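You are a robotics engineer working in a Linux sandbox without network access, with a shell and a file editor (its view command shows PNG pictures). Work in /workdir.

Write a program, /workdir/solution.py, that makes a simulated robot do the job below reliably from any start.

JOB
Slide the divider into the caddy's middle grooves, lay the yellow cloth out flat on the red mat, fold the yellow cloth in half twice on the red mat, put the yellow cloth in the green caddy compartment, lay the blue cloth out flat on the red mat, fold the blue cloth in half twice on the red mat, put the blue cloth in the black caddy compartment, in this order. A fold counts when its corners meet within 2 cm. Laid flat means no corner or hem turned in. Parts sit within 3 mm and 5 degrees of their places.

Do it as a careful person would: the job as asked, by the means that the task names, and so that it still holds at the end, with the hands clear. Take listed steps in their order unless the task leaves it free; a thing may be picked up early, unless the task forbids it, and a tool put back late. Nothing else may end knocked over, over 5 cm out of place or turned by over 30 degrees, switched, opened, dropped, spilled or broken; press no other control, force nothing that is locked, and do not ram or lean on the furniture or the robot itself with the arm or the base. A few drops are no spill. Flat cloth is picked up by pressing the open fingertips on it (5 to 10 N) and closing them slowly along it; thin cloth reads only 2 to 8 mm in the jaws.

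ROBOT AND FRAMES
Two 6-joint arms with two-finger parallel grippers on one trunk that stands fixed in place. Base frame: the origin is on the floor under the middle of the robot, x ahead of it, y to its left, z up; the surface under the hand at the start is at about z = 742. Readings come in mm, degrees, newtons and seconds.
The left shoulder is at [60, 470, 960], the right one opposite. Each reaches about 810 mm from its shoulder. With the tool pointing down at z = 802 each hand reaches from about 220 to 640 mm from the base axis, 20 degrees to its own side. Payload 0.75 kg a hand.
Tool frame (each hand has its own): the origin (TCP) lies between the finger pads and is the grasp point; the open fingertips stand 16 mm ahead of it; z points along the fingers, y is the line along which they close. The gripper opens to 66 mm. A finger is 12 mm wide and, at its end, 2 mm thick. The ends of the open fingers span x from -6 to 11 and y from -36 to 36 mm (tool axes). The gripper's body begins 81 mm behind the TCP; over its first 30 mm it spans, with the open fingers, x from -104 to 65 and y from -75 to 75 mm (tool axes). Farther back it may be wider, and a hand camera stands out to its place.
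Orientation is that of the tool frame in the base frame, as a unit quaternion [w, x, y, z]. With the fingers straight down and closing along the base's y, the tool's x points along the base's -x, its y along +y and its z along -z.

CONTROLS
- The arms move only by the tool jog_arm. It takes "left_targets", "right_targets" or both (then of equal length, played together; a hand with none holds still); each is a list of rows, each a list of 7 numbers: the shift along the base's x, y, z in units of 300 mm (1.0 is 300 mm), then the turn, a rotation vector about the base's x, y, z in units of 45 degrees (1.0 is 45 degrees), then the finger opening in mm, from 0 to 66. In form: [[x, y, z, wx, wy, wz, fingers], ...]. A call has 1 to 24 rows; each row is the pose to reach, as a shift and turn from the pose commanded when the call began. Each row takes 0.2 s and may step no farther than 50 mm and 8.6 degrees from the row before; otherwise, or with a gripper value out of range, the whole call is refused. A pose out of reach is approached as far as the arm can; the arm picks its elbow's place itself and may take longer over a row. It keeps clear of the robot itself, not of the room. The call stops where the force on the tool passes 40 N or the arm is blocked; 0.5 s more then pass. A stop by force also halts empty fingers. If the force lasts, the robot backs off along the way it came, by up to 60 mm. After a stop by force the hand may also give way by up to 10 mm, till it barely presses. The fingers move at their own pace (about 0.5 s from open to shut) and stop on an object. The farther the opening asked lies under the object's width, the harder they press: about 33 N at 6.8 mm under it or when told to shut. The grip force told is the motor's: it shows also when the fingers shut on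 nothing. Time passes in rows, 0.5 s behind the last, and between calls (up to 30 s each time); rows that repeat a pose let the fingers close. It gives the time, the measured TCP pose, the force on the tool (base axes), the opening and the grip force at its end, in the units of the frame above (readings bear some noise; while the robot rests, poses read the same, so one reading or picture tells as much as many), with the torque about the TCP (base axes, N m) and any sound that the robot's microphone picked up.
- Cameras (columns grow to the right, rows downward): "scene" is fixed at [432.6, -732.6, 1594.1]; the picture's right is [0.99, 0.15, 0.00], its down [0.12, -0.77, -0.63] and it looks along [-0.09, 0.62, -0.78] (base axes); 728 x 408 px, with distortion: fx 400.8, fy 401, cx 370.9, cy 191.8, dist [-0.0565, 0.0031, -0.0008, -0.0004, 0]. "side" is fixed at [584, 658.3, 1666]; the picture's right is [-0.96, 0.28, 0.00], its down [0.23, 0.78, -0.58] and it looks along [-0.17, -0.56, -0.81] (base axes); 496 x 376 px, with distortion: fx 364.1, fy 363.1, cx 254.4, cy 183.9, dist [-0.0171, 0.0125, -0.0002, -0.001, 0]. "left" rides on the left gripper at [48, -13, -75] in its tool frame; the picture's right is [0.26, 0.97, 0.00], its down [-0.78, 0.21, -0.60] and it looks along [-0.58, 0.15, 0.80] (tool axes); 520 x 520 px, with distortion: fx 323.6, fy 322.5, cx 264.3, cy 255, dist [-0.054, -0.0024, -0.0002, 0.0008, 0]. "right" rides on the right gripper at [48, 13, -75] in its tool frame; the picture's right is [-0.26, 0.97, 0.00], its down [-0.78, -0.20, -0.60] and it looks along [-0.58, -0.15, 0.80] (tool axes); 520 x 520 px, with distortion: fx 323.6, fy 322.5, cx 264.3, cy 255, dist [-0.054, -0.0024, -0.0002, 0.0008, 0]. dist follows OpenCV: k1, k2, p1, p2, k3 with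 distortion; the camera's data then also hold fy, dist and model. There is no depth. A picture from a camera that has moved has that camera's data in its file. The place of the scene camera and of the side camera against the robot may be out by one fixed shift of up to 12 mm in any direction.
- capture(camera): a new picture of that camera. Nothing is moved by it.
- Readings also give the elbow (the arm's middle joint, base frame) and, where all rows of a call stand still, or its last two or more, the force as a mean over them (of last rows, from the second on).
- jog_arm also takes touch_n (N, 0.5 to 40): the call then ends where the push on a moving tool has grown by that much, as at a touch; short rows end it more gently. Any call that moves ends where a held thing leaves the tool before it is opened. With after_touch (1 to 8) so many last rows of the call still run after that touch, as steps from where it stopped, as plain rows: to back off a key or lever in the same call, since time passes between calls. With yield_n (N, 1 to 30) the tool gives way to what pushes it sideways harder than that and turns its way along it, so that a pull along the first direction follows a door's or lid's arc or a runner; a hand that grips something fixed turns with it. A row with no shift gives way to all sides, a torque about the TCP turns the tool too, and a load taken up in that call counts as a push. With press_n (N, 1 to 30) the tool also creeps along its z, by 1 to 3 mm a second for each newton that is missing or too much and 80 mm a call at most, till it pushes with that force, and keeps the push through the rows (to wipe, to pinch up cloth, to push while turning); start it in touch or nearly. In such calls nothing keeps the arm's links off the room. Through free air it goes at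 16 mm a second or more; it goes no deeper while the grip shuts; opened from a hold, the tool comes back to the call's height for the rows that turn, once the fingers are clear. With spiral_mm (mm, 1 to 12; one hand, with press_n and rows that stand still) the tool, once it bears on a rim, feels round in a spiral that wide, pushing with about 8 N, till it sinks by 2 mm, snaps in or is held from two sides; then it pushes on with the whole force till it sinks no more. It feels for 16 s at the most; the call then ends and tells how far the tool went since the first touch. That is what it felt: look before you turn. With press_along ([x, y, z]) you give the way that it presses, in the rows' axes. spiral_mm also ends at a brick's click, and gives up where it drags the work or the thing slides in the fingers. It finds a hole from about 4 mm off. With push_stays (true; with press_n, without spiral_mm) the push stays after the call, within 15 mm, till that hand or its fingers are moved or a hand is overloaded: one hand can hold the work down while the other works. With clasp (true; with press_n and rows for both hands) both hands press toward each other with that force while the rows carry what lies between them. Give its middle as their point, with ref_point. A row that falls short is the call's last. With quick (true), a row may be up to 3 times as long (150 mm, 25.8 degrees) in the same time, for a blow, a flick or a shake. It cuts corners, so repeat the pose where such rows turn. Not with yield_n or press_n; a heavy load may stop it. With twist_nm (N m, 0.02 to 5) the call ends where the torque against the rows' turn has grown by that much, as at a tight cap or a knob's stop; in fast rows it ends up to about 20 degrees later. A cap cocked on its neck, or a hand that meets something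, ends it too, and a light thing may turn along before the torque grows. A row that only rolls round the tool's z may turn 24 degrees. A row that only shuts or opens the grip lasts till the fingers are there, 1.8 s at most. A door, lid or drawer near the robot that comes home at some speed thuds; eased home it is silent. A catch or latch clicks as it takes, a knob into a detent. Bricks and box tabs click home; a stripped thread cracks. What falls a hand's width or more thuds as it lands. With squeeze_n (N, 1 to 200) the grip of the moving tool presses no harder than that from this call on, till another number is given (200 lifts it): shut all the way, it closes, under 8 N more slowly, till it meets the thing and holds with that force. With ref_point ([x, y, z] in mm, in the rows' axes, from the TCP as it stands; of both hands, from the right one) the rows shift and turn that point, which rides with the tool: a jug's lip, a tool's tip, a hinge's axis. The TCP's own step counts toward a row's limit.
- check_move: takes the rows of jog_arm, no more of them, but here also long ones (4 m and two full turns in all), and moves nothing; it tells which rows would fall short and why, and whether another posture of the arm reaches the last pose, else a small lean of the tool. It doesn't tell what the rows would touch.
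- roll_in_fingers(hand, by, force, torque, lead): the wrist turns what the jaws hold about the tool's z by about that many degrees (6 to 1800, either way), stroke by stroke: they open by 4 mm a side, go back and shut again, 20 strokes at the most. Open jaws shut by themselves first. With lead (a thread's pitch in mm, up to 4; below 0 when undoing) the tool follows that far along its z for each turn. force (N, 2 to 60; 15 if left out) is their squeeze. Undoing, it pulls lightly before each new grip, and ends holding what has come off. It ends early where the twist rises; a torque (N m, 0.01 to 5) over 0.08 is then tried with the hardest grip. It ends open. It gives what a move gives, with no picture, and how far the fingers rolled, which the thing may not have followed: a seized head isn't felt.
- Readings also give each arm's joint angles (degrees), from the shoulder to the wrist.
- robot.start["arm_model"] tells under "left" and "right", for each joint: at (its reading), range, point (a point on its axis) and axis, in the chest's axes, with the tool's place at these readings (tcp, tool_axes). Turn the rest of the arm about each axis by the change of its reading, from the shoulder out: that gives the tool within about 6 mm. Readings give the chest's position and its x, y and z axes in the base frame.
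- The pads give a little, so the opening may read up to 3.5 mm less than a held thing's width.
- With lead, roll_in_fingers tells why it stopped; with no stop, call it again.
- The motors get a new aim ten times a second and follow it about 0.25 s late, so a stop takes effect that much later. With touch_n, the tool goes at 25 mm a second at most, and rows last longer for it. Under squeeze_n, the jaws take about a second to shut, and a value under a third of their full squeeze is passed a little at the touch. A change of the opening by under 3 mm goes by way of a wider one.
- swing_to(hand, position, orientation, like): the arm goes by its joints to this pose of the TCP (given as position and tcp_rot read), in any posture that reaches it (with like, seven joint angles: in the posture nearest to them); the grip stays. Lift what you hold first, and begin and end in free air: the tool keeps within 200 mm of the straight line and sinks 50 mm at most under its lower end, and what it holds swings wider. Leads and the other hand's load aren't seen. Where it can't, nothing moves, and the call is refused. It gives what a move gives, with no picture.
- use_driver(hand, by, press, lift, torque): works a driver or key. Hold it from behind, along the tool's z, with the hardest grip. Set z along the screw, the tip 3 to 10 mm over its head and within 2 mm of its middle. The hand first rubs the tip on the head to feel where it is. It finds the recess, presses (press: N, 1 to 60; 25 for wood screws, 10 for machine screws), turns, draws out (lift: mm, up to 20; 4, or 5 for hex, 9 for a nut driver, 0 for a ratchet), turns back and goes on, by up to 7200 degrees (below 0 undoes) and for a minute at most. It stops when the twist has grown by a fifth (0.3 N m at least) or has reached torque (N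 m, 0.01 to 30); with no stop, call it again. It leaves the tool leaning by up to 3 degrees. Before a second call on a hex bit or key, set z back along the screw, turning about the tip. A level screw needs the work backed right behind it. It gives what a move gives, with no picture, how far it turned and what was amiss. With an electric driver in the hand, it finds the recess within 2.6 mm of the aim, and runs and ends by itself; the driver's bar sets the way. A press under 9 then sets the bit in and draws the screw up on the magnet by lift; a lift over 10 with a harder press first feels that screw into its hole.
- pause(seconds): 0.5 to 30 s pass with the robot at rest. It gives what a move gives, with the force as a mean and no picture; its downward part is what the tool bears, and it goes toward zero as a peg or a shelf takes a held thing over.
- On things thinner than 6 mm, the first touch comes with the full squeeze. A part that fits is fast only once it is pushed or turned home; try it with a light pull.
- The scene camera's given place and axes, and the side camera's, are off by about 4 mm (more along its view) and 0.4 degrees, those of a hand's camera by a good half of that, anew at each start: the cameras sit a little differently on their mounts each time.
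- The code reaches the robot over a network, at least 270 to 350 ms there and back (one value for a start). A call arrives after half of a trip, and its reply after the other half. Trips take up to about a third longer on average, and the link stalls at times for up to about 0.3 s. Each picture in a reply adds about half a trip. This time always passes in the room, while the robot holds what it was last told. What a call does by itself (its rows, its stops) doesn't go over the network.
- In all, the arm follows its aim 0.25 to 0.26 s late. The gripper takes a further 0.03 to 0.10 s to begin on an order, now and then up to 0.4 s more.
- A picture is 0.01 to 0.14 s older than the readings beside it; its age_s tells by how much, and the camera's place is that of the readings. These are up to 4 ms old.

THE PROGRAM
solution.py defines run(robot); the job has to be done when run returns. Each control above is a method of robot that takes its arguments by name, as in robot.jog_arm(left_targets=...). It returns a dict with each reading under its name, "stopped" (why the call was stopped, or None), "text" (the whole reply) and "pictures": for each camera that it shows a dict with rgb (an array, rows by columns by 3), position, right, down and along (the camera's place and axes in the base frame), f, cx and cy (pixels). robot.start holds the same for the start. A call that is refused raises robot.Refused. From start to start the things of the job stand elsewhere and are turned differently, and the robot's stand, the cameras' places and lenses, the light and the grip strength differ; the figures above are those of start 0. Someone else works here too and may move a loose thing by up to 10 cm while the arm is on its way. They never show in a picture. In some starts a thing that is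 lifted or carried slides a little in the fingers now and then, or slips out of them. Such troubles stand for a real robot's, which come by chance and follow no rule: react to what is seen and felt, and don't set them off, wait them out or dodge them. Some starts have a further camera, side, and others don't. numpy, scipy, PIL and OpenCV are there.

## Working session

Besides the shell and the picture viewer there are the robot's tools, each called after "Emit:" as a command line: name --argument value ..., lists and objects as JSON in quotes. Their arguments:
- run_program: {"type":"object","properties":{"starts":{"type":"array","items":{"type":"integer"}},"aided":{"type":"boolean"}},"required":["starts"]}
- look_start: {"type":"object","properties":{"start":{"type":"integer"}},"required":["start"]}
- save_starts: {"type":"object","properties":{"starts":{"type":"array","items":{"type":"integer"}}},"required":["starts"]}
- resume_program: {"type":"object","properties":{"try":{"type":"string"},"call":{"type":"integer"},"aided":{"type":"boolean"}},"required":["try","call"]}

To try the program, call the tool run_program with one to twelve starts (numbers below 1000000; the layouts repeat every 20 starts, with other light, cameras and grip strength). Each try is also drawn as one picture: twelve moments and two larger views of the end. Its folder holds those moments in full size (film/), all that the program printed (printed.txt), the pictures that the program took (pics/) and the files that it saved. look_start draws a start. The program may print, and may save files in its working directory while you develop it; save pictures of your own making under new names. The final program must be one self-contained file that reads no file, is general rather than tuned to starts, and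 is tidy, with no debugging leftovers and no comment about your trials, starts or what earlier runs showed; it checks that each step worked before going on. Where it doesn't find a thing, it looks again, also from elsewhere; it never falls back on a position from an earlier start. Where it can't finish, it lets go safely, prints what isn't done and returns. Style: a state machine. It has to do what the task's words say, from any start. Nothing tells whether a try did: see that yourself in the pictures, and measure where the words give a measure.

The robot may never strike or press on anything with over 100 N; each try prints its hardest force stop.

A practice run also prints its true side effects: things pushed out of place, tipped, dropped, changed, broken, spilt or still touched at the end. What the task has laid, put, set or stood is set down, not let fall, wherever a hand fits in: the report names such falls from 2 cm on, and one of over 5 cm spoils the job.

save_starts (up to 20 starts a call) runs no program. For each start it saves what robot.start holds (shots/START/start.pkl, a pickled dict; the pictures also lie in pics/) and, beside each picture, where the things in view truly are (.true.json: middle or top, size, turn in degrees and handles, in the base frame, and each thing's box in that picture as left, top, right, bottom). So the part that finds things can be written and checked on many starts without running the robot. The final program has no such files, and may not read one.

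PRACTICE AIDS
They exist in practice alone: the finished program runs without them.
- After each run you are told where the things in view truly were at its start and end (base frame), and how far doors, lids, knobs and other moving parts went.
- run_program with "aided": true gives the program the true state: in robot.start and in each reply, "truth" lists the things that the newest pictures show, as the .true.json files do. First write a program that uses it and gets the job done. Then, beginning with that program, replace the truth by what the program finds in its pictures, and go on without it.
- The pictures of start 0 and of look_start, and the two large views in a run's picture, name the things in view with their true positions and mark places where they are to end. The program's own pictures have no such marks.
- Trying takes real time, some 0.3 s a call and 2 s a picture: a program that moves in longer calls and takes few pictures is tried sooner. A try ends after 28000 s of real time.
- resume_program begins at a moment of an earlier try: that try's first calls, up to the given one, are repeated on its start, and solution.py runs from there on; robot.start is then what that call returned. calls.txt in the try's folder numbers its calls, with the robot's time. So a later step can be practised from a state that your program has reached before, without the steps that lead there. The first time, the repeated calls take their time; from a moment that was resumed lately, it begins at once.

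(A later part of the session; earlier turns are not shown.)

```bash
cd /workdir; cat src/d_cloth_sight.py src/e_handling.py
```

```text
# ---------------------------------------------------------------- the cloth as seen from above

class Chart:
    """Where a cloth lies, from several views, on a grid of millimetres in the mat's frame."""

    LOW = np.array([-270, -222])
    HIGH = np.array([330, 520])

    def __init__(self, mat, colour, views, z=MAT_Z + 1.5):
        self.mat = mat
        local = np.stack(np.meshgrid(*map(np.arange, self.LOW, self.HIGH), indexing="ij"), axis=-1)
        points = np.concatenate([mat.world(local), np.full((*local.shape[:2], 1), z)], axis=-1)
        on_mat = (np.abs(local) < MAT_HALF - 2).all(axis=-1)
        cloth_votes, bare_votes = np.zeros((2, *on_mat.shape))
        for view in views:
            seen = view.colours_at(points)
            cloth = self.cloth_in(seen, colour)
            other = seen.is_blue() if colour == "yellow" else seen.is_yellow()
            bare = ~cloth & (seen.is_mat() | other | (seen.is_table() & ~on_mat))
            weight = view.sharpness_at(points)
            cloth_votes += weight * cloth
            bare_votes += weight * bare
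        self.bare = bare_votes * 1.5 > cloth_votes
        self.mask = ndimage.binary_fill_holes(largest_part(morph(cloth_votes > bare_votes * 1.5, cv2.MORPH_OPEN, 2)))
        self.area = int(self.mask.sum())
        self.middle = mat.world(np.argwhere(self.mask).mean(axis=0) + self.LOW) if self.area else None

    @staticmethod
    def cloth_in(seen, colour):
        if colour == "yellow":
            core = morph(seen.is_yellow(), cv2.MORPH_OPEN, 2)
            return morph(core, cv2.MORPH_DILATE, 4) & (seen.blue < -0.55) & (seen.bright > 25)
        core = morph(morph(seen.is_blue(), cv2.MORPH_OPEN, 2), cv2.MORPH_CLOSE, 11) & ~seen.is_mat()
        rim = morph(core, cv2.MORPH_DILATE, 4) & morph(seen.is_mat(), cv2.MORPH_DILATE, 6)
        return core | (rim & (seen.red < 0.28) & (seen.bright > 50))

    def cells(self, xy):
        return np.moveaxis(self.mat.local(xy) - self.LOW, -1, 0)

    def covers(self, xy):
        return ndimage.map_coordinates(self.mask, self.cells(np.atleast_2d(xy)), order=0)

    def is_bare(self, xy):
        return ndimage.map_coordinates(self.bare, self.cells(np.atleast_2d(xy)), order=0)

    def has_left(self, earlier):
        """Whether the cloth has gone from where an earlier chart showed it."""
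        return (morph(earlier.mask, cv2.MORPH_ERODE, 15) & self.bare).sum() > 1200

    def outline(self):
        """Points a millimetre apart, anticlockwise, and whether bare ground is seen next to each."""
        contour = max(cv2.findContours(self.mask.astype(np.uint8), cv2.RETR_EXTERNAL, cv2.CHAIN_APPROX_NONE)[0], key=len)
        points = self.mat.world(contour[:, 0, ::-1] + self.LOW)
        if cv2.contourArea(points.astype(np.float32), oriented=True) < 0:
            points = points[::-1]
        points = ndimage.gaussian_filter1d(points, 1.5, axis=0, mode="wrap")
        points = np.vstack([points, points[:1]])
        run = np.r_[0, np.cumsum(np.linalg.norm(np.diff(points, axis=0), axis=1))]
        points = np.column_stack([np.interp(np.arange(run[-1]), run, points[:, k]) for k in (0, 1)])
        along = np.roll(points, -3, axis=0) - np.roll(points, 3, axis=0)
        outward = along[:, ::-1] * [1, -1] / np.linalg.norm(along, axis=1, keepdims=True)
        return points + 0.5 * outward, self.is_bare(points + 6 * outward)

    def corners(self):
        points, free = self.outline()
        ahead, behind = np.roll(points, -22, axis=0) - points, points - np.roll(points, 22, axis=0)
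        bend = wrap(np.degrees(np.arctan2(ahead[:, 1], ahead[:, 0]) - np.arctan2(behind[:, 1], behind[:, 0])))
        peaks = np.nonzero((bend > 35) & (bend == ndimage.maximum_filter1d(bend, 45, mode="wrap")))[0]
        return [Corner(np.roll(points, -k, axis=0), np.roll(free, -k)) for k in peaks]


def fit_line(points):
    middle = points.mean(axis=0)
    way = np.linalg.svd(points - middle, full_matrices=False)[2][0]
    way = way * np.sign(way @ (points[-1] - points[0]))
    return middle, way, float(np.std((points - middle) @ left_of(way)))


def meeting(point, way, other_point, other_way):
    return point + way * ((other_point - point) @ left_of(other_way)) / (way @ left_of(other_way) + 1e-9)


class Corner:
    """A point of the outline with the two edges that leave it; the cloth lies to the left of the first."""

    def __init__(self, points, free):
        sides = points, np.roll(points[::-1], 1, axis=0)
        lines = [fit_line(side[5:38]) for side in sides]
        self.edges = [line[1] for line in lines]
        self.angle = (heading(self.edges[1]) - heading(self.edges[0])) % 360
        crossing = meeting(*lines[0][:2], *lines[1][:2])
        self.bluntness = length(crossing - points[0]) + lines[0][2] + lines[1][2]
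        self.tip = crossing if length(crossing - points[0]) < 7 else points[0]
        self.inward = toward(heading(self.edges[0]) + self.angle / 2)
        self.free = float(np.r_[free[:38], free[-38:]].mean())
        self.runs = [self.straight_run(side) for side in sides]

    @staticmethod
    def straight_run(side):
        """The farthest point to which the outline keeps near a straight line."""
        end = 30
        for k in range(35, min(len(side) // 2, 420), 5):
            if np.abs((side[:k] - side[0]) @ left_of(unit(side[k] - side[0]))).max() > 4 + 0.025 * k:
                break
            end = k
        return side[end]

    @property
    def doubt(self):
        """Near zero for a true corner of the cloth that lies flat."""
        return abs(self.angle - 90) / 20 + self.bluntness / 4 + 4 * (1 - self.free)


class Quad:
    """The four-sided figure nearest to a cloth's outline; side k runs anticlockwise from corner k."""

    def __init__(self, chart):
        points, free = chart.outline()
        box = cv2.boxPoints(cv2.minAreaRect(points.astype(np.float32))).astype(float)
        if cv2.contourArea(box.astype(np.float32), oriented=True) < 0:
            box = box[::-1]
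        lines = [self.side_near(points, start, end) for start, end in zip(box, np.roll(box, -1, axis=0))]
        corners = np.array([meeting(*lines[k - 1], *lines[k]) for k in range(4)])
        self.corners = np.roll(corners, -int(np.argmin(corners[:, 0] + np.roll(corners[:, 0], -1))), axis=0)
        self.edges = np.roll(self.corners, -1, axis=0) - self.corners
        self.sides = np.linalg.norm(self.edges, axis=1)
        self.middles = self.corners + self.edges / 2
        self.missing = np.linalg.norm(points - self.corners[:, None], axis=2).min(axis=1)
        depths = [(points - corner) @ left_of(unit(edge)) for corner, edge in zip(self.corners, self.edges)]
        self.ragged = float(np.abs(np.min(depths, axis=0)).max())
        self.free = float(free.mean())

    @staticmethod
    def side_near(points, start, end):
        way = unit(end - start)
        share, depth = (points - start) @ way / length(end - start), (points - start) @ left_of(way)
        near = (np.abs(share - 0.5) < 0.42) & (depth < 0.4 * depth.max())
        return fit_line(points[near])[:2] if near.sum() > 10 else (start, way)


class Folded:
    """A folded cloth's four tips, numbered like a Quad's corners, and the middles of its edges."""

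    def __init__(self, chart):
        points, free = chart.outline()
        (x, y), self.size, angle = cv2.minAreaRect(points.astype(np.float32))
        ways = [toward(wrap(angle, 90) + 135 + 90 * k) for k in range(4)]
        places = [int(np.argmax(points @ way)) for way in ways]
        self.tips = points[places]
        self.sides = np.linalg.norm(np.roll(self.tips, -1, axis=0) - self.tips, axis=1)
        self.middles, self.inwards, self.bulges = [], [], []
        for start, end in zip(places, np.roll(places, -1)):
            edge = np.roll(points, -start, axis=0)[:(end - start) % len(points) + 1]
            along = unit(edge[-1] - edge[0])
            self.middles.append(edge[np.argmin(np.abs((edge - (edge[0] + edge[-1]) / 2) @ along))])
            self.inwards.append(left_of(along))
            self.bulges.append(float(np.abs((edge - edge[0]) @ left_of(along)).max()))
        self.free = float(free.mean())


# ---------------------------------------------------------------- pinching and laying cloth

CLOTH = 296.0
PINCH = 48.0


def pinch_at(rig, hand, xy, closing, opening, turn_by=0.0, z=MAT_Z):
    """The pose for a pinch there that leaves the wrist room to turn by so much, or None."""
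    arm = rig.arms[hand]
    liked = arm.radial(xy) - np.clip(turn_by / 2, -70, 70)
    off = wrap(heading(closing) + 90 - liked, 180)
    for yaw in (liked + off, liked + off - math.copysign(180, off)):
        pose = arm.leaning(at(xy, z + 1), yaw, level=True, grip=opening)
        if pose and arm.within_turn(xy, yaw) == yaw and (
                not rig.holds(OTHER[hand]) or rig.clearance({hand: pose}) > 5):
            return pose
    return None


def tilted(pose, way, degrees):
    """The pose with the fingertip on that side lower than the other."""
    closing = unit(pose.matrix[:2, 1])
    return pose.but(lean=pose.lean - degrees * closing * np.sign(closing @ way)).with_tip_at(pose.tip)


def edge_pinch(rig, hand, edge, inward, bite, tilt, turn_by=0.0):
    """A pinch with one fingertip on the mat, which takes all the layers at an edge, or None."""
    opening = bite + 13
    pose = pinch_at(rig, hand, edge + inward * (bite - opening / 2), inward, opening, turn_by)
    return pose and tilted(pose, -inward, tilt)


def corner_pinch(rig, hand, corner, closing, opening, turn_by):
    """A pinch just inside a corner, along a hem or the diagonal, as near to a direction as the arm can do it."""
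    angle = math.radians(np.clip(corner.angle, 20, 170))
    choices = [(corner.tip + corner.inward * min(11 / math.sin(angle / 2), 24), corner.inward)]
    for k, hem in enumerate(corner.edges):
        inside = left_of(hem) * (1 - 2 * k)
        choices.append((corner.tip + 12 * inside + hem * (10 + np.clip(12 / math.tan(angle), 0, 18)), hem))
    poses = (pinch_at(rig, hand, outer + way * opening / 2, way, opening, turn_by)
             for outer, way in sorted(choices, key=lambda choice: -abs(choice[1] @ closing)))
    return next((pose for pose in poses if pose is not None), None)


def inward_lean(gap):
    """How far the fingertips of two hands lean toward each other to keep the grippers apart."""
    return float(np.clip((190 - gap) / 4, 0, 25))


def crease_pinches(rig, left_spot, right_spot, opening):
    """Pinches across a line at two of its points, or None."""
    poses = {}
    lean = inward_lean(length(left_spot - right_spot))
    for hand, spot, other in (("left", left_spot, right_spot), ("right", right_spot, left_spot)):
        arm, inward = rig.arms[hand], unit(other - spot)
        tip = at(spot, MAT_Z + 1)
        pose = Pose(tip, heading(inward) + (180 if lean else 0), lean * inward, opening).with_tip_at(tip)
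        extra = arm.least_lean(arm.read_of(pose), inward, 38 - lean)
        if extra is None:
            return None
        total = lean + extra + min(extra, 2)
        poses[hand] = pose.but(lean=total * inward).with_tip_at(tip + at(inward, 0.3) * min(total, 5))
    return poses


def touch_down(rig, poses):
    """Set the fingertips on the cloth, making up for the arm's lag on the last stretch."""
    if rig.move({hand: pose.but(by=20 * UP) for hand, pose in poses.items()}, step=36):
        return False
    misses = {hand: (pose.tip - rig.pose(hand).tip) * [1, 1, 0] for hand, pose in poses.items()}
    if max(map(length, misses.values())) > 14:
        return False
    return not rig.move({hand: pose.but(by=UP + 0.7 * misses[hand]) for hand, pose in poses.items()}, step=12)


def sweep(rig, spots, shifts):
    """Press the fingertips on the cloth and slide it over the mat."""
    poses = {}
    for hand, spot in spots.items():
        outermost = max((spot, spot + shifts[hand]), key=lambda xy: length(xy - rig.arms[hand].shoulder[:2]))
        pose = rig.arms[hand].leaning(at(outermost, MAT_Z + 1), -SIDE[hand] * 60, grip=3.0)
        poses[hand] = pose.with_tip_at(at(spot, MAT_Z + 1))
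    if rig.move({hand: pose.but(by=70 * UP) for hand, pose in poses.items()}) or not touch_down(rig, poses):
        return
    count = math.ceil(max(map(length, shifts.values())) / 9)
    rows = {}
    for hand, shift in shifts.items():
        sideways = toward(rig.arms[hand].radial(spots[hand]) + 90)
        lag = 13 * sideways * np.sign(sideways @ shift)
        rows[hand] = [rig.read(hand)] * 3 + [rig.read(hand).but(by=at(shift * k / count + lag * min(k / 2, 1), 0))
                                             for k in range(1, count + 1)]
    rig.jog(rows, press_n=4, press_along=[0, 0, -1])
    rig.move({hand: rig.pose(hand).but(by=70 * UP) for hand in poses})


V = dict(stepwise=True)


def pinch(rig, poses, shifts=None):
    """Press the open fingertips on the cloth and close them, shifting meanwhile. Gives whether all hold it."""
    if not touch_down(rig, poses):
        return False
    if shifts or V["stepwise"]:
        shares = np.r_[np.zeros(6), np.arange(1, 7) / 6, 1, 1]
        rig.jog({hand: [rig.read(hand).but(grip=pose.grip * (1 - share), by=share * at((shifts or {}).get(hand, (0, 0)), 0))
                        for share in shares] for hand, pose in poses.items()},
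                press_n=7, press_along=[0, 0, -1], squeeze_n=40)
    else:
        rig.jog({hand: [rig.read(hand)] * 6 + [rig.read(hand).but(grip=0)] * 2 for hand in poses}, press_n=7, squeeze_n=40)
    for _ in range(2):
        if any(rig.opening(hand) > 7 for hand in poses):
            rig.jog({hand: [rig.read(hand)] * 2 for hand in poses}, press_n=7, press_along=[0, 0, -1])
    slack = [hand for hand in poses if rig.squeeze(hand) < 15 and rig.opening(hand) > 0.6]
    if slack:
        rig.jog({hand: [rig.read(hand).but(grip=grip) for grip in (rig.opening(hand) + 1.5, 0, 0)] for hand in slack})
    return all(map(rig.holds, poses))


def unpinch(rig, shifts, opening):
    """Open the fingers while they press and slide, which draws the pinched ridge flat, and lift them."""
    shares = (0, 0, 0.2, 0.4, 0.6, 0.8, 1, 1)
    rig.jog({hand: [rig.read(hand).but(grip=opening * share, by=at(shift * share, 0)) for share in shares]
             for hand, shift in shifts.items()}, press_n=6, press_along=[0, 0, -1])
    rig.move({hand: rig.pose(hand).but(by=50 * UP) for hand in shifts})


def lay(rig, end, chord, span, drop, travel, tilt=0.0, leans=None):
    """Let the cloth hang between both hands, and lay it down by drawing it along to an end.

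    The line from the right hand to the left turns to the heading chord. A travel above zero goes
    to the left of that line. Gives whether both hands still hold.
    """
    now = {hand: rig.pose(hand) for hand in HANDS}
    line = (now["left"].tip - now["right"].tip)[:2]
    middle = now["right"].tip[:2] + line / 2
    turn_by = wrap(chord - heading(line))
    path = travel * toward(chord + 90)
    start = end - path

    def pose(hand, spot, height, turned, gap, tilted):
        arm, across = rig.arms[hand], SIDE[hand] * toward(heading(line) + turned * turn_by)
        tip = at(spot + across * gap / 2, MAT_Z + height)
        yaw = arm.within_turn(tip, now[hand].yaw + turned * turn_by)
        lean = leans[hand] if leans else inward_lean(gap)
        return Pose(tip, yaw, -lean * across - tilted * tilt * unit(path), 0).with_tip_at(tip)

    top = drop + 35
    rise = [(middle, 100, 0.1, min(length(line), span) - 6, 0), ((middle + start) / 2, top, 0.7, span - 8, 0),
            (start, top, 1, span - 6, 0)]
    fall = [(start + share * path, height, 1, span - 4, share)
            for share, height in ((0.13, 0.95 * drop), (0.48, 0.45 * drop), (0.8, 0.08 * drop + 16), (1, 11))]
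    for stations, step, rest in ((rise, 40, 2), (fall, 20 + drop / 18, 0)):
        stopped = rig.move({hand: [pose(hand, *station) for station in stations] for hand in HANDS}, step, rest)
        if stopped or not all(map(rig.holds, HANDS)):
            return False
    return True


def let_go(rig, hands, opening, z=MAT_Z + 4, away=(0.0, 0.0), outward=0.0):
    """Bring the fingertips down to a height, open them, and draw them out of the cloth."""
    ways = {}
    for hand in hands:
        now = rig.pose(hand)
        upright = now.but(lean=(0, 0)) if now.tip[2] > z + 60 else now
        down = upright.with_tip_at(at(now.tip, min(z, now.tip[2])))
        aside = at(np.add(away, (0, SIDE[hand] * outward)), 0)
        ways[hand] = [down, down.but(grip=opening), down.but(grip=opening),
                      down.but(grip=opening, by=aside - (20 - outward / 2) * down.matrix[:, 2]),
                      down.but(grip=opening, by=aside + 30 * UP - 45 * down.matrix[:, 2])]
    if ways:
        rig.move(ways, step=36)
```

```bash
cd /workdir; cat src/f_cloth_job.py
```

```text
# ---------------------------------------------------------------- the work on one cloth

class Machine:
    """States are methods that give the name of the next state; each may be entered only so often."""

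    FIRST = None
    LIMITS = {}

    def work(self):
        """Gives whether the machine came to its goal."""
        self.visits = dict.fromkeys(self.LIMITS, 0)
        state = self.FIRST
        while state != "done":
            self.visits[state] += 1
            if self.visits[state] > self.LIMITS[state]:
                return False
            state = getattr(self, state)()
        return True


def lookout(rig, mat, hand, x=10, y=205, z=1025, yaw=127):
    """A pose high on the hand's own side of the mat, its camera looking inward."""
    side = SIDE[hand]
    return rig.arms[hand].leaning(at(mat.world([x, y * side]), z), mat.yaw - yaw * side, grip=OPEN)


class ClothJob(Machine):
    FIRST = "inspect"
    LIMITS = dict(inspect=25, take_any=5, draw_out=6, take_tail=8, take_neighbour=8, smooth=6, unroll=5, pull=5,
                  fold_once=2, check_once=3,
                  fold_twice=2, check_twice=3, stow=2, check_stowed=2)

    def __init__(self, rig, mat, colour, compartment):
        self.rig, self.mat, self.colour, self.compartment = rig, mat, colour, compartment
        self.views, self.chart = [], None
        self.missed = []
        self.holder, self.last, self.smoothed, self.slid = None, None, 0, 0
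        self.lane = mat.origin[1] / 2

    # -- looking

    def see(self, poses, fixed=False):
        for hand in poses:
            self.rig.untangle(hand)
        self.rig.move(poses)
        self.views = [self.rig.look(hand, self.mat) for hand in poses]
        self.views += [self.rig.look(camera) for camera in self.rig.fixed if fixed]
        self.chart = Chart(self.mat, self.colour, self.views)
        return self.chart.area > 3000

    def see_mat(self, **place):
        return self.see({hand: lookout(self.rig, self.mat, hand, **place) for hand in HANDS})

    def is_on_mat(self):
        return (np.abs(self.mat.local(self.chart.outline()[0])) < MAT_HALF + 3).all()

    def is_flat(self):
        quad = Quad(self.chart)
        return (self.is_on_mat() and quad.free > 0.85 and quad.sides.min() > CLOTH - 11
                and self.chart.area > 0.965 * CLOTH ** 2 and quad.missing.max() < 9 and quad.ragged < 9)

    def best_corner(self, hand, cost):
        def total(corner):
            return corner.doubt + cost(corner) + 1.5 * sum(length(corner.tip - tip) < 25 for tip in self.missed)

        corners = [corner for corner in self.chart.corners()
                   if corner_pinch(self.rig, hand, corner, corner.inward, OPEN, 0) is not None]
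        return min(corners, key=total, default=None)

    def near_corners(self):
        """The two ends of the hem nearest to the robot, if the cloth lies mostly open."""
        if self.chart.area < 0.68 * CLOTH ** 2:
            return None
        corners = self.chart.corners()
        ends = {hand: min(corners, key=lambda corner: length(corner.tip - spot) + 4 * corner.doubt)
                for hand, spot in zip(HANDS, Quad(self.chart).corners)}
        return ends if 215 < length(ends["left"].tip - ends["right"].tip) < CLOTH + 20 else None

    # -- taking hold

    def take(self, corners, closings, opening, turn_by):
        """Pinch corners, aiming again from just above them. Gives whether all are held."""
        rig, hands = self.rig, list(corners)

        def poses():
            return {hand: corner_pinch(rig, hand, corner, closings[hand], opening, turn_by)
                    for hand, corner in corners.items()}

        for tilt in (0, 2.5, -2):
            aims = poses()
            if None in aims.values() or rig.move({hand: aim.but(by=125 * UP) for hand, aim in aims.items()}):
                break
            closer = Chart(self.mat, self.colour, self.views + [rig.look(hand, self.mat) for hand in corners])
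            if closer.area < 3000 or not tilt and closer.has_left(self.chart):
                return False
            seen = closer.corners()
            for hand, corner in corners.items():
                again = min(seen, key=lambda other: length(other.tip - corner.tip) + 4 * other.doubt, default=corner)
                corners[hand] = again if length(again.tip - corner.tip) < (40 if tilt else 25) else corner
            if pinch(rig, {hand: tilted(pose or aims[hand], corners[hand].inward, tilt)
                           for hand, pose in poses().items()}):
                self.missed = []
                return True
            corners = {hand: corner for hand, corner in corners.items() if not rig.holds(hand)}
            unpinch(rig, dict.fromkeys(corners, np.zeros(2)), opening)
        self.missed += [corner.tip for corner in corners.values()]
        let_go(rig, [hand for hand in hands if rig.holds(hand)], opening)
        return False

    def take_along_hem(self, hand, corner, opening, turn_by=0.0):
        longer = max(corner.runs, key=lambda end: length(end - corner.tip))
        return self.take({hand: corner}, {hand: unit(longer - corner.tip)}, opening, turn_by)

    def start_again(self):
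        let_go(self.rig, [hand for hand in HANDS if self.rig.arms[hand].grip == 0], OPEN)
        return "inspect"

    def held_gap(self):
        return length((self.rig.pose("left").tip - self.rig.pose("right").tip)[:2])

    # -- states

    def inspect(self):
        if not (self.see_mat() and self.is_on_mat()):
            self.views += [self.rig.look(camera) for camera in self.rig.fixed]
            rough = Chart(self.mat, self.colour, self.views)
            x, y = self.mat.local(rough.middle) if rough.area > 3000 else (30, 320)
            self.chart = rough
            if y > 150:
                self.see({"left": lookout(self.rig, self.mat, "left", x - 20, y + 60, 1025, 90)}, fixed=True)
            if self.chart.area < 3000:
                return "inspect"
        quad = Quad(self.chart)
        last, self.last = self.last, None
        if self.is_flat():
            return "fold_once"
        if self.near_corners() is None:
            return "take_any"
        if last == "smooth":
            return "unroll"
        if last == "unroll" and self.chart.area > 0.88 * CLOTH ** 2:
            return "pull"
        if last == "pull" and self.chart.area > 0.93 * CLOTH ** 2 and self.slid < 2:
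            return "unroll"
        return "smooth" if self.smoothed < 3 and quad.sides[0] > CLOTH - 60 else "take_any"

    def take_any(self):
        """Take the corner that looks most like a single layer."""
        self.holder = "left" if self.mat.local(self.chart.middle)[1] > 30 else "right"
        corner = self.best_corner(self.holder, lambda c: -min(length(end - c.tip) for end in c.runs) / 80)
        if corner is None:
            return "inspect"
        self.smoothed = 0
        taken = self.take_along_hem(self.holder, corner, OPEN, wrap(-70 * SIDE[self.holder] - heading(corner.inward)))
        return "draw_out" if taken else "inspect"

    def draw_out(self):
        """Drag the cloth out from the one hand that holds it, so that a corner trails behind."""
        rig, hand, (x, y) = self.rig, self.holder, self.mat.origin
        arm, now = rig.arms[hand], rig.pose(hand)
        start, end = np.array({"left": [(470, -110), (290, y + 280)], "right": [(490, 95), (285, y / 2 - 205)]}[hand])
        low = 765 if hand == "left" else 850
        here = now.tip[:2]
        stations = [(here, 950), ((here + start) / 2, 1150), (start, 1150)]
        stations += [(start + share * (end - start), max(z, low))
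                     for share, z in ((0.12, 1090), (0.45, 920), (0.72, 800), (1, 765))]
        twist = np.clip(now.yaw - arm.radial(here), -150, 150)
        way = [Pose(at(xy, z), arm.radial(xy) + twist, grip=0) for xy, z in stations]
        return "take_tail" if not rig.move({hand: way}, step=40) and rig.holds(hand) else self.start_again()

    def take_tail(self):
        """Take the trailing corner too and lay the cloth down between both hands; the first then lets go."""
        hand, anchor = OTHER[self.holder], self.rig.pose(self.holder).tip[:2]
        place = (0, 60, 1010, 90) if hand == "right" else (40, 160, 1010, 105)
        if not self.see({hand: lookout(self.rig, self.mat, hand, *place)}, fixed=True):
            return self.start_again()
        corner = self.best_corner(hand, lambda c: -length(c.tip - anchor) / 25)
        if corner is None or length(corner.tip - anchor) < 200 or len(self.missed) > 2:
            return self.start_again()
        diagonal = min(length(end - corner.tip) for end in corner.runs) > 55
        if not (self.take({hand: corner}, {hand: corner.inward}, PINCH + 4, 0) if diagonal
                else self.take_along_hem(hand, corner, PINCH)):
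            return "take_tail"
        if not lay(self.rig, np.array([282, self.mat.origin[1] + 20]), 90, self.held_gap(), 250, 330):
            return self.start_again()
        let_go(self.rig, [self.holder], OPEN)
        self.holder = hand
        return "take_neighbour"

    def take_neighbour(self):
        """Take the trailing tip, which is a corner next to the held one, and lay the cloth open."""
        hand, anchor = OTHER[self.holder], self.rig.pose(self.holder).tip[:2]
        if not self.see({hand: lookout(self.rig, self.mat, hand, 30, 130, 1010, 110)}, fixed=True):
            return self.start_again()

        def outer_hem(corner):
            return max(corner.runs, key=lambda end: unit(end - corner.tip) @ unit(corner.tip - anchor)) - corner.tip

        def cost(corner):
            fits = corner.tip[0] - anchor[0] > 150 and 200 < length(corner.tip - anchor) < CLOTH + 10
            return (length(outer_hem(corner)) < 90) * 0.7 + (not fits) * 9 - (corner.tip[0] - anchor[0] - 200) / 100

        corner = self.best_corner(hand, cost)
        if corner is None or corner.doubt + cost(corner) > 2.7 or len(self.missed) > 2:
            self.missed = []
            return "draw_out"
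        turn_by = wrap(90 - heading(SIDE[hand] * (corner.tip - anchor)))
        if not (self.take({hand: corner}, {hand: unit(outer_hem(corner))}, PINCH, turn_by)
                if length(outer_hem(corner)) >= 90 else self.take_along_hem(hand, corner, PINCH, turn_by)):
            return "take_neighbour"
        span = np.clip(self.held_gap(), CLOTH - 2 * PINCH + 20, CLOTH - 24)
        lay(self.rig, np.array([598, self.lane]), 90, span, 275, -355)
        self.last = "open"
        return self.start_again()

    def smooth(self):
        """Lift the cloth by its near hem and draw it flat."""
        corners = self.near_corners()
        hem = corners["left"].tip - corners["right"].tip
        self.smoothed += 1
        if not self.take(corners, dict.fromkeys(HANDS, left_of(unit(hem))), PINCH, wrap(90 - heading(hem))):
            return "inspect"
        if not lay(self.rig, np.array([284, self.lane]), 90, self.held_gap(), 262, 350):
            return self.start_again()
        let_go(self.rig, HANDS, PINCH + 12)
        self.last, self.slid = "smooth", 0
        return "inspect"

    def shortfall(self):
        """By how much the cloth is shorter than it should be from its near hem to its far one."""
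        quad = Quad(self.chart)
        lines = np.linspace(quad.corners[0], quad.corners[1], 31)[1:-1]
        steps = np.arange(-40, 360)[:, None] * unit(quad.middles[2] - quad.middles[0])
        return CLOTH - min(self.chart.covers(start + steps).sum() for start in lines[1:-1])

    def slide_by_side(self, side, distance):
        """Slide the cloth by two of its corners, outward over the side between them."""
        shape = Folded(self.chart)
        outward = -shape.inwards[side]
        along = left_of(outward)
        ends = [(shape.tips[side] + 24 * (along - outward), distance * outward - 5 * along),
                (shape.tips[(side + 1) % 4] - 24 * (along + outward), distance * outward + 5 * along)]
        ends.sort(key=lambda end: -end[0][1])
        sweep(self.rig, *({hand: end[k] for hand, end in zip(HANDS, ends)} for k in (0, 1)))

    def unroll(self):
        """Slide the cloth away from its tucked hem, which clings to the mat and rolls out."""
        room = 640 - self.chart.outline()[0][:, 0].max()
        self.slide_by_side(2, max(min(2 * self.shortfall() + 10, room), 20))
        self.last, self.slid = "unroll", self.slid + 1
        return "inspect"

    def pull(self):
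        """Slide the cloth back, which draws the last wrinkles out."""
        reaches = self.chart.outline()[0][:, 0]
        wanted = max(2 * self.shortfall() + 10, reaches.max() - self.mat.origin[0] - MAT_HALF[0] + 30)
        self.slide_by_side(0, max(min(wanted, reaches.min() - 265), 20))
        self.last = "pull"
        return "inspect"

    def pinch_crease(self, poses, shifts=None):
        """Come down on two points of a middle line and pinch them. Gives whether both are held."""
        rig = self.rig
        apart = {hand: unit(pose.tip - poses[OTHER[hand]].tip) * 3 * max(length(p.lean) for p in poses.values())
                 for hand, pose in poses.items()}
        if rig.move({hand: [pose.but(by=150 * UP + apart[hand]), pose.but(by=100 * UP)] for hand, pose in poses.items()}):
            return False
        if Chart(self.mat, self.colour, [rig.look(hand, self.mat) for hand in HANDS]).has_left(self.chart):
            return False
        for tilt in (0, 2, -2):
            if pinch(rig, {hand: tilted(pose, toward(0), tilt * (hand not in (shifts or {})))
                           for hand, pose in poses.items() if not rig.holds(hand)}, shifts):
                return True
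            unpinch(rig, {hand: np.zeros(2) for hand in HANDS if not rig.holds(hand)}, PINCH)
        return False

    def fold_once(self):
        """Lift the cloth by the ends of its middle line, and lay the hanging halves down together."""
        quad = Quad(self.chart)
        right, left = quad.middles[1::2] + unit(quad.edges[1]) * V['offset'] / 2
        inward = 12 * unit(left - right)
        poses = crease_pinches(self.rig, left - inward, right + inward, PINCH)
        end = np.array([self.mat.origin[0] / 2 + 220, 100])
        if not (poses and self.pinch_crease(poses) and lay(self.rig, end, 8, self.held_gap() + V['stretch'], 140, 195, 20)):
            return self.start_again()
        let_go(self.rig, HANDS, 22, MAT_Z + 11, 14 * toward(98))
        return "check_once"

    def check_once(self):
        if not self.see_mat():
            return "inspect"
        sides = Folded(self.chart).sides
        return "fold_twice" if sides[::2].max() < 170 and sides[1::2].min() > 255 else "inspect"

    def fold_twice(self):
        """The same across the doubled cloth, whose open side is taken by its edge."""
        rig, shape = self.rig, Folded(self.chart)
        hem, crease = shape.middles[1], shape.middles[3]
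        inward = unit(crease - hem)
        end = np.array([V['end'], -10])
        if V['offset']:
            poses = crease_pinches(rig, crease - 20 * inward, hem + 5 * inward, PINCH)
            if not (poses and self.pinch_crease(poses) and lay(rig, end, 90, self.held_gap() + 4, 140, 195, 20)):
                return self.start_again()
            let_go(rig, HANDS, 22, MAT_Z + 11, (-14, 0))
            return "check_twice"
        right = edge_pinch(rig, "right", hem, inward, V['bite'], V['tilt'])
        if right is None:
            return "inspect"
        shift, tip = inward * (right.grip / 2 + 5), at(crease - 20 * inward, MAT_Z + 3)
        for lean in range(18, 40, 3):
            left = Pose(tip, heading(inward), -lean * inward, PINCH).with_tip_at(tip)
            if rig.clearance({"left": left, "right": right.but(by=at(shift, 0))}) > 6:
                break
        span = length(crease - hem) - 20 - V['bite']
        leans = {"left": V['leans'][0], "right": V['leans'][1]}
        if not (self.pinch_crease({"left": left, "right": right}, {"right": shift})
                and lay(rig, end, 90, span + 4, 140, V['travel'], 15, leans)):
            return self.start_again()
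        let_go(rig, HANDS, 22, MAT_Z + 10, (-10, 0), 22)
        return "check_twice"

    def check_twice(self):
        if not self.see_mat(x=0, y=150, z=930, yaw=90):
            return "inspect"
        return "stow" if Folded(self.chart).sides.max() < 200 else "inspect"

    def stow(self):
        """Lift the packet by the middle of its last crease, and lay it into the compartment."""
        rig, shape = self.rig, Folded(self.chart)
        side = V['side']
        edge, inward = shape.middles[side], shape.inwards[side]
        turn_by = wrap(V['way'] - heading(-inward))
        pose = edge_pinch(rig, "right", edge, inward, 30, 7, turn_by)
        if pose is None or rig.move({"left": lookout(rig, self.mat, "left"), "right": pose.but(by=100 * UP)}):
            return "done"
        if not pinch(rig, {"right": pose}, {"right": inward * (pose.grip / 2 + 4)}):
            let_go(rig, ["right"], PINCH)
            return "check_twice"
        now, way = rig.pose("right"), toward(V['way'])

        def station(along, height, tilt=0):
            tip = at(self.compartment + along * way, 747 + height)
            return Pose(tip, now.yaw + turn_by, -tilt * way, 0).with_tip_at(tip)

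        start = -140 if V['comb'] else -80
        rig.move({"right": [now.but(by=at(inward * 25, 90), lean=(0, 0)), now.but(by=at(inward * 50, 190), lean=(0, 0)),
                            station(start, 190)]}, step=34, rest=2)
        rig.move({"right": [station(start, 135), station(-65, 122), station(0, 60, 10), station(40, 24, 20), station(58, 14, 20)]}, step=22)
        let_go(rig, ["right"], 26, 747 + 12, 8 * way)
        return "check_stowed"

    def check_stowed(self):
        rig = self.rig
        rig.move({"right": rig.arms["right"].leaning(at(self.compartment + [0, -75], 900), 90, grip=OPEN)})
        rig.look("right")
        return "done"
```

```bash
cd /workdir; cat dev/build.sh dev/hook.py dev/common.py dev/watch.py dev/e11.py dev/e12.py dev/lib.py dev/dv2.py dev/fake.py dev/show.py
```

```text
#!/bin/bash
# build.sh [experiment.py ...]: concatenates src (and the hooks with an experiment) into solution.py
cd /workdir
if [ -n "$1" ]; then cat src/*.py dev/hook.py "$@" > solution.py; else cat src/*.py > solution.py; fi
python3 -m py_compile solution.py && date


# ---- development hooks
import pickle, time, traceback, os, json, glob, sys
np.set_printoptions(suppress=True, precision=1, linewidth=170)
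STATE = ['start']
def stack_tag():
    names = []; f = sys._getframe(1)
    while f:
        names.append(f.f_code.co_name); f = f.f_back
    skip = {'stack_tag', 'call', 'jog', 'move', 'look', 'picture', '_logged_look', '_logged_jog', '_logged_move', 'wrapped', 'work', 'run', 'experiment', '<module>', '<listcomp>', '<dictcomp>', 'snap', 'see_mat', 'take_along_hem', 'lay_by_near_hem', 'slide_by_side', '_run'}
    names = names[:names.index('work')] if 'work' in names else names[:6]
    names = [n for n in names if n not in skip][::-1]
    return STATE[0] + ' ' + '.'.join(names[1:])
class Logged:
    def __init__(s, robot):
        s._r = robot; s.start = robot.start; s.Refused = robot.Refused; s.log = []; s.n = 0; s.t0 = time.time(); s.last = robot.start; s.tag = ''
    def __getattr__(s, name):
        f = getattr(s._r, name)
        def call(**kw):
            t = time.time()
            rep = f(**kw); s.n += 1; tag = stack_tag() + s.tag
            if name == 'capture':
                s.log.append(('cap', kw['camera'], dict(rep, reading=s.last, tag=tag, n=s.n)))
            else:
                if 'clock' in rep: s.last = rep
                s.log.append((name, kw, dict(rep, tag=tag, n=s.n, real=time.time() - t)))
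            return rep
        return call
def say(*more):
    with open('trace.txt', 'a') as f: print(*more, file=f)
_jog = Rig.jog
def _logged_jog(rig, rows, **k):
    before = rig.reading['clock']; out = _jog(rig, rows, **k); r = rig.reading
    say('#%d %s t=%.1f n%d' % (rig.robot.n, stack_tag(), r['clock'], len(list(rows.values())[0])), (r['stopped'] or '')[:80], 'REACH' if 'out of reach' in r['text'] else '',
        *['| %s tip%s aim%s yaw%.0f lean%s F%s o%.1f g%.0f' % (h[0], rig.pose(h).tip, rig.arms[h].true_of(rows[h][-1]).tip, rig.pose(h).yaw, rig.pose(h).lean.round(), np.array(r[h + '_contact_force']).round(), r[h + '_opening'], r[h + '_gripper_force']) for h in rows])
    return out
Rig.jog = _logged_jog
_move0 = Rig.move
def _logged_move(rig, *a, **k):
    out = _move0(rig, *a, **k)
    if out: say('   MOVE', stack_tag(), out[:200])
    return out
Rig.move = _logged_move
_look = Rig.look
def _logged_look(self, camera, *a, **k):
    v = _look(self, camera, *a, **k)
    p = self.robot.log[-1][2]['pictures'][camera]
    p['raw'] = {k: p[k] for k in ('position', 'right', 'down', 'along')}
    p['position'] = v.position; p['right'], p['down'], p['along'] = v.axes; p['cast'] = v.cast
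    return v
Rig.look = _logged_look
def snap(rig, cams, tag):
    rig.robot.tag = ' ' + tag
    for c in cams: rig.look(c)
    rig.robot.tag = ''
def start_number(robot):
    return int(os.getcwd().split('start')[-1].split('_')[0])
def checkpoint(rig, name, **extra):
    pickle.dump(dict(arms={h: a.__dict__ for h, a in rig.arms.items()}, fixed=rig.fixed, casts=rig.casts, n=rig.robot.n, **extra), open('cp_%s.pkl' % name, 'wb'))
def wrap_states(cls):
    for name in cls.LIMITS:
        def make(name, f):
            def wrapped(self):
                STATE[0] = '%s:%s%d' % (getattr(self, 'colour', 'd')[0], name, self.visits[name])
                if self.rig.reading['clock'] > globals().get('CLOCK', 1e9) + (100 if re.search('fold|check|stow', name) else 0): return 'done'
                out = f(self); more = ''
                if name in ('inspect', 'check_once', 'check_twice') and self.chart is not None and self.chart.area > 3000:
                    q = Quad(self.chart)
                    more = '%dk %s m%.0f r%.0f' % (self.chart.area // 1000, q.sides.round().astype(int), q.missing.max(), q.ragged)
                    if name != 'inspect':
                        fo = Folded(self.chart); more = '%.1fk %s b%s' % (self.chart.area / 1000, fo.sides.round().astype(int), np.round(fo.bulges).astype(int))
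                    say('   corners', q.corners.round().tolist(), 'free %.2f' % q.free)
                say('==', STATE[0], '->', out, 't=%.0f real=%.0f' % (self.rig.reading['clock'], time.time() - self.rig.robot.t0), more)
                return out
            return wrapped
        setattr(cls, name, make(name, getattr(cls, name)))
for _c in Machine.__subclasses__(): wrap_states(_c)
_run = globals().get('run')
def run(robot):
    robot = Logged(robot)
    try:
        (globals().get('experiment') or _run)(robot)
    except Exception:
        traceback.print_exc(file=open('trace.txt', 'a')); print(traceback.format_exc()[-600:])
    finally:
        pickle.dump(robot.log, open('log.pkl', 'wb'))

def calibrate(robot):
    rig = Rig(robot)
    mats = [m for m in (find_mat(View(robot.start['pictures'][c])) for c in rig.fixed) if m is not None]
    mat = Frame(np.mean([m.origin for m in mats], axis=0), np.mean([m.yaw for m in mats]))
    for x, y, z, yaw, lean in ((-150, 170, 900, -35, 0), (-40, 200, 880, -70, 24), (170, 210, 900, -135, 0), (50, 220, 960, -105, 0), (-110, 200, 1064, -62, 0)):
        rig.move({h: rig.arms[h].leaning(at(mat.world([x, y * SIDE[h]]), z), yaw * SIDE[h], least=lean, grip=OPEN) for h in HANDS})
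        for h in HANDS: rig.look(h, mat)
    for c in rig.fixed:
        v = rig.picture(c); f = fit_to_mat(v, mat, v.position, 12.0, 0.5)
        if f is not None: rig.fixed[c] = f[0]
    say('calibrated', mat.origin, rig.arms['left'].errors, rig.arms['right'].errors, rig.fixed)
    checkpoint(rig, 'start', mat=mat.__dict__)
    return rig, mat

_let_go = let_go
def let_go(rig, hands, *a, **k):
    if any(s in STATE[0] for s in ('fold_twice', 'stow')) and hands: snap(rig, list(hands), 'held')
    _let_go(rig, hands, *a, **k)
_move = Rig.move
def wrapped(rig, ways, step=44.0, rest=0, **k):
    out = _move(rig, ways, step, rest, **k)
    if rest and any(s in STATE[0] for s in ('fold_twice', 'stow')): snap(rig, list(rig.fixed) + (['left'] if 'stow' in STATE[0] else []), 'hang')
    return out
Rig.move = wrapped
_pinch = pinch
def pinch(rig, poses, shifts=None):
    out = _pinch(rig, poses, shifts)
    say('PINCH', STATE[0], out, [(h, rig.opening(h), rig.squeeze(h)) for h in poses])
    if shifts: snap(rig, list(poses), 'shut')
    return out
def close_up(rig, tip, yaw):
    pose = rig.arms['right'].leaning(at(tip - 40 * toward(yaw), 785), yaw, grip=OPEN)
    rig.move({'right': [pose.but(by=80 * UP), pose]}); snap(rig, ['right'], 'closeup')
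    rig.move({'right': pose.but(by=80 * UP)})
def watching(name, tips):
    f = getattr(ClothJob, name)
    def wrapped(self):
        out = f(self)
        if self.chart.area > 3000:
            for k, yaw in tips: close_up(self.rig, Folded(self.chart).tips[k], yaw)
        return out
    setattr(ClothJob, name, wrapped)
watching('check_twice', [(2, 135)])

watching('check_once', [(1, 60), (2, 120)])
def experiment(robot):
    k = start_number(robot) % 12
    colour = 'blue' if k % 2 == 1 else 'yellow'
    V.update(stepwise=k % 4 < 2, offset=14 if k in (5, 10) else 0, stretch=[10, 16][k // 2 % 2], end=345,
             bite=[22, 32][k // 3 % 2], tilt=[8, 5][k // 6], leans=[(20, 38), (25, 25), (15, 45)][k % 3], travel=195,
             side=0, way=90, comb=k % 4 in (0, 3))
    global CLOCK; CLOCK = 270
    rig, mat = calibrate(robot)
    say('variant', colour, V)
    print(colour, ClothJob(rig, mat, colour, mat.world([5 + (108 if colour == 'blue' else -108), -405])).work())
def experiment(robot):
    rig, mat = calibrate(robot)
    a = rig.arms['right']
    def go(x, y, z, yaw, lean=0, tag=''):
        rig.move({'right': Pose(at(mat.world([x, y]), z), yaw, lean * toward(yaw), OPEN)}); snap(rig, ['right'], tag); say(tag, rig.pose('right').position)
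    go(-60, -310, 1080, 0, -18, 'over0')
    go(-60, -250, 930, 0, -12, 'div0')
    go(5, -420, 1060, 90, -15, 'over90')
    go(5, -465, 960, 90, -5, 'mid90')
    if start_number(robot) < 3:
        go(5, -325, 830, 90, 0, 'groove')
        go(-15, -340, 830, 60, 0, 'groove')
    go(-50, -270, 1000, 90, -15, 'div90')
    go(5, -345, 960, -90, -5, 'mid-90')
    snap(rig, list(rig.fixed), 'fixed')
import glob
for _f in sorted(glob.glob('/workdir/src/*.py')):
    exec(compile(open(_f).read(), _f, 'exec'))
from tools import *
def qmat(q): return Rotation.from_quat([q[1], q[2], q[3], q[0]]).as_matrix()
def truth_of(i):
    d = {}
    for f in glob.glob(f'/workdir/shots/{i % 20}/pics/*.true.json'):
        for t in json.load(open(f))['things']: d[t['name']] = t
    return d
np.set_printoptions(suppress=True, precision=2, linewidth=170)
def view_of(p): return View(p, p.get('cast'))
def draw_chart(ch, views, scale=0.6, marks=()):
    local = np.stack(np.meshgrid(*map(np.arange, ch.LOW, ch.HIGH), indexing="ij"), axis=-1)
    pts = np.concatenate([ch.mat.world(local), np.full((*local.shape[:2], 1), 743.5)], axis=-1)
    acc = np.zeros((*pts.shape[:2], 3)); W = np.zeros(pts.shape[:2]) + 1e-12
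    for v in views:
        px = v.project(pts.reshape(-1, 3)).astype(np.float32).reshape(*pts.shape[:2], 2)
        im = cv2.remap(v.rgb, px, None, cv2.INTER_CUBIC); c = v.colours_at(pts)
        good = (c.is_mat() | c.is_table() | c.is_blue() | (c.blue < -0.5) & (c.bright > 35) | (c.bright > 90))
        w = (v.sharpness_at(pts) * (0.02 * (c.bright > 0) + cv2.GaussianBlur(morph(good, cv2.MORPH_CLOSE, 4).astype(np.float32), (0, 0), 2))) ** 4
        acc += w[..., None] * im; W += w
    im = np.clip(acc / W[..., None] * 1.15, 0, 255).astype(np.uint8)[::-1, ::-1, ::-1].copy()
    def P(xy):
        c = ch.HIGH - 1 - ch.mat.local(xy); return (int(c[1]), int(c[0]))
    if ch.area > 500:
        o, free = ch.outline()
        for p, f in zip(o[::4], free[::4]): cv2.circle(im, P(p), 1, (0, 255, 0) if f else (255, 0, 255), -1)
        for c in ch.corners():
            cv2.circle(im, P(c.tip), 6, (255, 255, 255), 1); cv2.putText(im, '%.0f/%.1f' % (c.angle, c.doubt), P(c.tip - 12 * c.inward), 0, 0.55, (255, 255, 255), 2)
    for m in marks: cv2.drawMarker(im, P(m), (255, 255, 0), 0, 14, 2)
    return cv2.resize(im, None, fx=scale, fy=scale, interpolation=cv2.INTER_AREA)
def mat_of(run):
    return Frame(**{k: v for k, v in pickle.load(open(sorted(glob.glob(run + '/cp_*.pkl'))[0], 'rb'))['mat'].items() if k != 'axes'})
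def hand_view(p, r, hand):
    v = view_of(p); rd = r['reading']; raw = View(dict(p, **p['raw']))
    R = v.axes.T @ raw.axes; pos = v.position + R @ (np.array(rd[hand + '_position']) - raw.position); M = R @ qmat(rd[hand + '_tcp_rot'])
    for part in FINGER_PARTS + [0, rd[hand + '_opening'] / 2 - 1, 0]:
        for side in (1, -1): v.blank_out(pos + part * [1, side, 1] @ M.T)
    return v
def any_view(k, p, r): return hand_view(p, r, k) if k in HANDS else view_of(p)
from lib import *
import time
KS=(0,1,2,12,14,15,16,17)
for k in KS:
    run='/workdir/runs/014_start%d'%k; mat=mat_of(run)
    vs={(r['tag'].split()[-1] if kk=='right' else kk):any_view(kk,p,r) for kk,p,r in caps(run) if len(r['tag'].split())>1}
    T=truth_of(k); d=T['divider']; tm=np.array(T['red mat']['top'][:2])
    D=np.r_[mat.world(np.array(d['centre'][:2])-tm),d['yaw']+mat.yaw,0,0]; C=np.r_[mat.world([5,-405]),mat.yaw,0,0]
    t=time.time(); out=[]
    for n in ('over0','over90','mid90','mid-90','scene'):
        c=Caddy.find([vs[n]]); out.append('%s'%(None if c is None else (c.numbers-C)[:3].round(1)))
    print(k,'caddy',*out,'%.1fs'%(time.time()-t)); out=[]
    for ns in (('over0','div90'),('over90','div90'),('div90',),('scene',)):
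        c=Divider.find([vs[n] for n in ns]); out.append('%s'%(None if c is None else (c.numbers-D).round(1)))
    print('   divider',*out)
"""A kinematic stand-in that only checks the calls' form."""
import pickle, sys, os, numpy as np
from scipy.spatial.transform import Rotation as Rt
class Refused(Exception): pass
class Fake:
    Refused = Refused
    def __init__(s, i):
        import json, glob
        s.start = pickle.load(open(f'/workdir/shots/{i}/start.pkl', 'rb'))
        s.start['truth'] = json.load(open(f'/workdir/shots/{i}/pics/000_scene.true.json'))['things']
        s.r = {k: v for k, v in s.start.items() if k not in ('pictures', 'arm_model')}
    def capture(s, camera): return dict(pictures={camera: dict(s.start['pictures'][camera])}, stopped=None)
    def jog_arm(s, **kw):
        r = dict(s.r); ns = set()
        for h in ('left', 'right'):
            if h + '_targets' not in kw: continue
            T = np.array(kw[h + '_targets']); ns.add(len(T)); assert 1 <= len(T) <= 24
            P = np.vstack([np.zeros(3), T[:, :3] * 300]); R = Rt.from_rotvec(np.vstack([np.zeros(3), T[:, 3:6] * 45]), degrees=True)
            assert np.linalg.norm(np.diff(P, axis=0), axis=1).max() <= 50, 'step'
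            assert np.degrees((R[1:] * R[:-1].inv()).magnitude()).max() <= 8.6, np.degrees((R[1:] * R[:-1].inv()).magnitude())
            r[h + '_position'] = list(np.array(r[h + '_position']) + P[-1]); w, x, y, z = r[h + '_tcp_rot']
            x, y, z, w = (R[-1] * Rt.from_quat([x, y, z, w])).as_quat(); r[h + '_tcp_rot'] = [w, x, y, z]; r[h + '_opening'] = max(T[-1, 6], 1.3)
        assert len(ns) == 1
        r['clock'] += 0.85 + 0.2 * ns.pop(); s.r = r; r['text'] = ''
        for h in ('left', 'right'): r[h + '_gripper_force'] = 30
        return r
if __name__ == '__main__':
    for i in map(int, sys.argv[1:]):
        d = f'/tmp/fake_start{i}'; os.makedirs(d, exist_ok=True); os.chdir(d)
        if os.path.exists('trace.txt'): os.remove('trace.txt')
        g = {'__name__': 'solution'}; exec(compile(open('/workdir/solution.py').read(), '/workdir/solution.py', 'exec'), g)
        if os.environ.get('SQUARE'):
            def init(c, mat, colour, views, z=0):
                c.mat = mat; c.mask = np.zeros(c.HIGH - c.LOW, bool); x0, x1, y0, y1 = eval(os.environ['SQUARE']); c.mask[x0 - c.LOW[0]:x1 - c.LOW[0], y0 - c.LOW[1]:y1 - c.LOW[1]] = 1; c.bare = ~c.mask; c.area = c.mask.sum()
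            g['Chart'].__init__ = init
        g['run'](Fake(i))
        print(i, open('trace.txt').read().splitlines()[-1][:150])
import sys; sys.path.insert(0,'/workdir/dev')
from lib import *
def pics(run, pats, cams=None, half=330, centre=(450,20,880)):
    out=[]
    for k,p,r in caps(run):
        if any(re.search(t, r['tag']) for t in pats) and (cams is None or k in cams):
            im=p['rgb'][:,:,::-1].copy()
            if k in('scene','side'):
                u,v=proj(p,[centre])[0]; h=int(half*p['f']/np.linalg.norm(np.array(centre)-p['position']))
                im=cv2.getRectSubPix(im,(2*h,2*h),(float(u),float(v))); im=cv2.resize(im,(520,520),interpolation=cv2.INTER_CUBIC)
            cv2.putText(im,'%s %s %s'%(run.split('start')[-1],k[:2],r['tag']),(5,28),0,0.95,(0,255,0),2)
            out.append(im)
    return out
import re
if __name__=='__main__':
    ims=[]
    for k in eval(sys.argv[2]):
        ims+=pics('/workdir/runs/%s_start%d'%(sys.argv[1],k),sys.argv[3].split(','),sys.argv[6].split(',') if len(sys.argv)>6 else None)
    grid(ims,int(sys.argv[4]),'/workdir/pics/o.png',int(sys.argv[5]))
```

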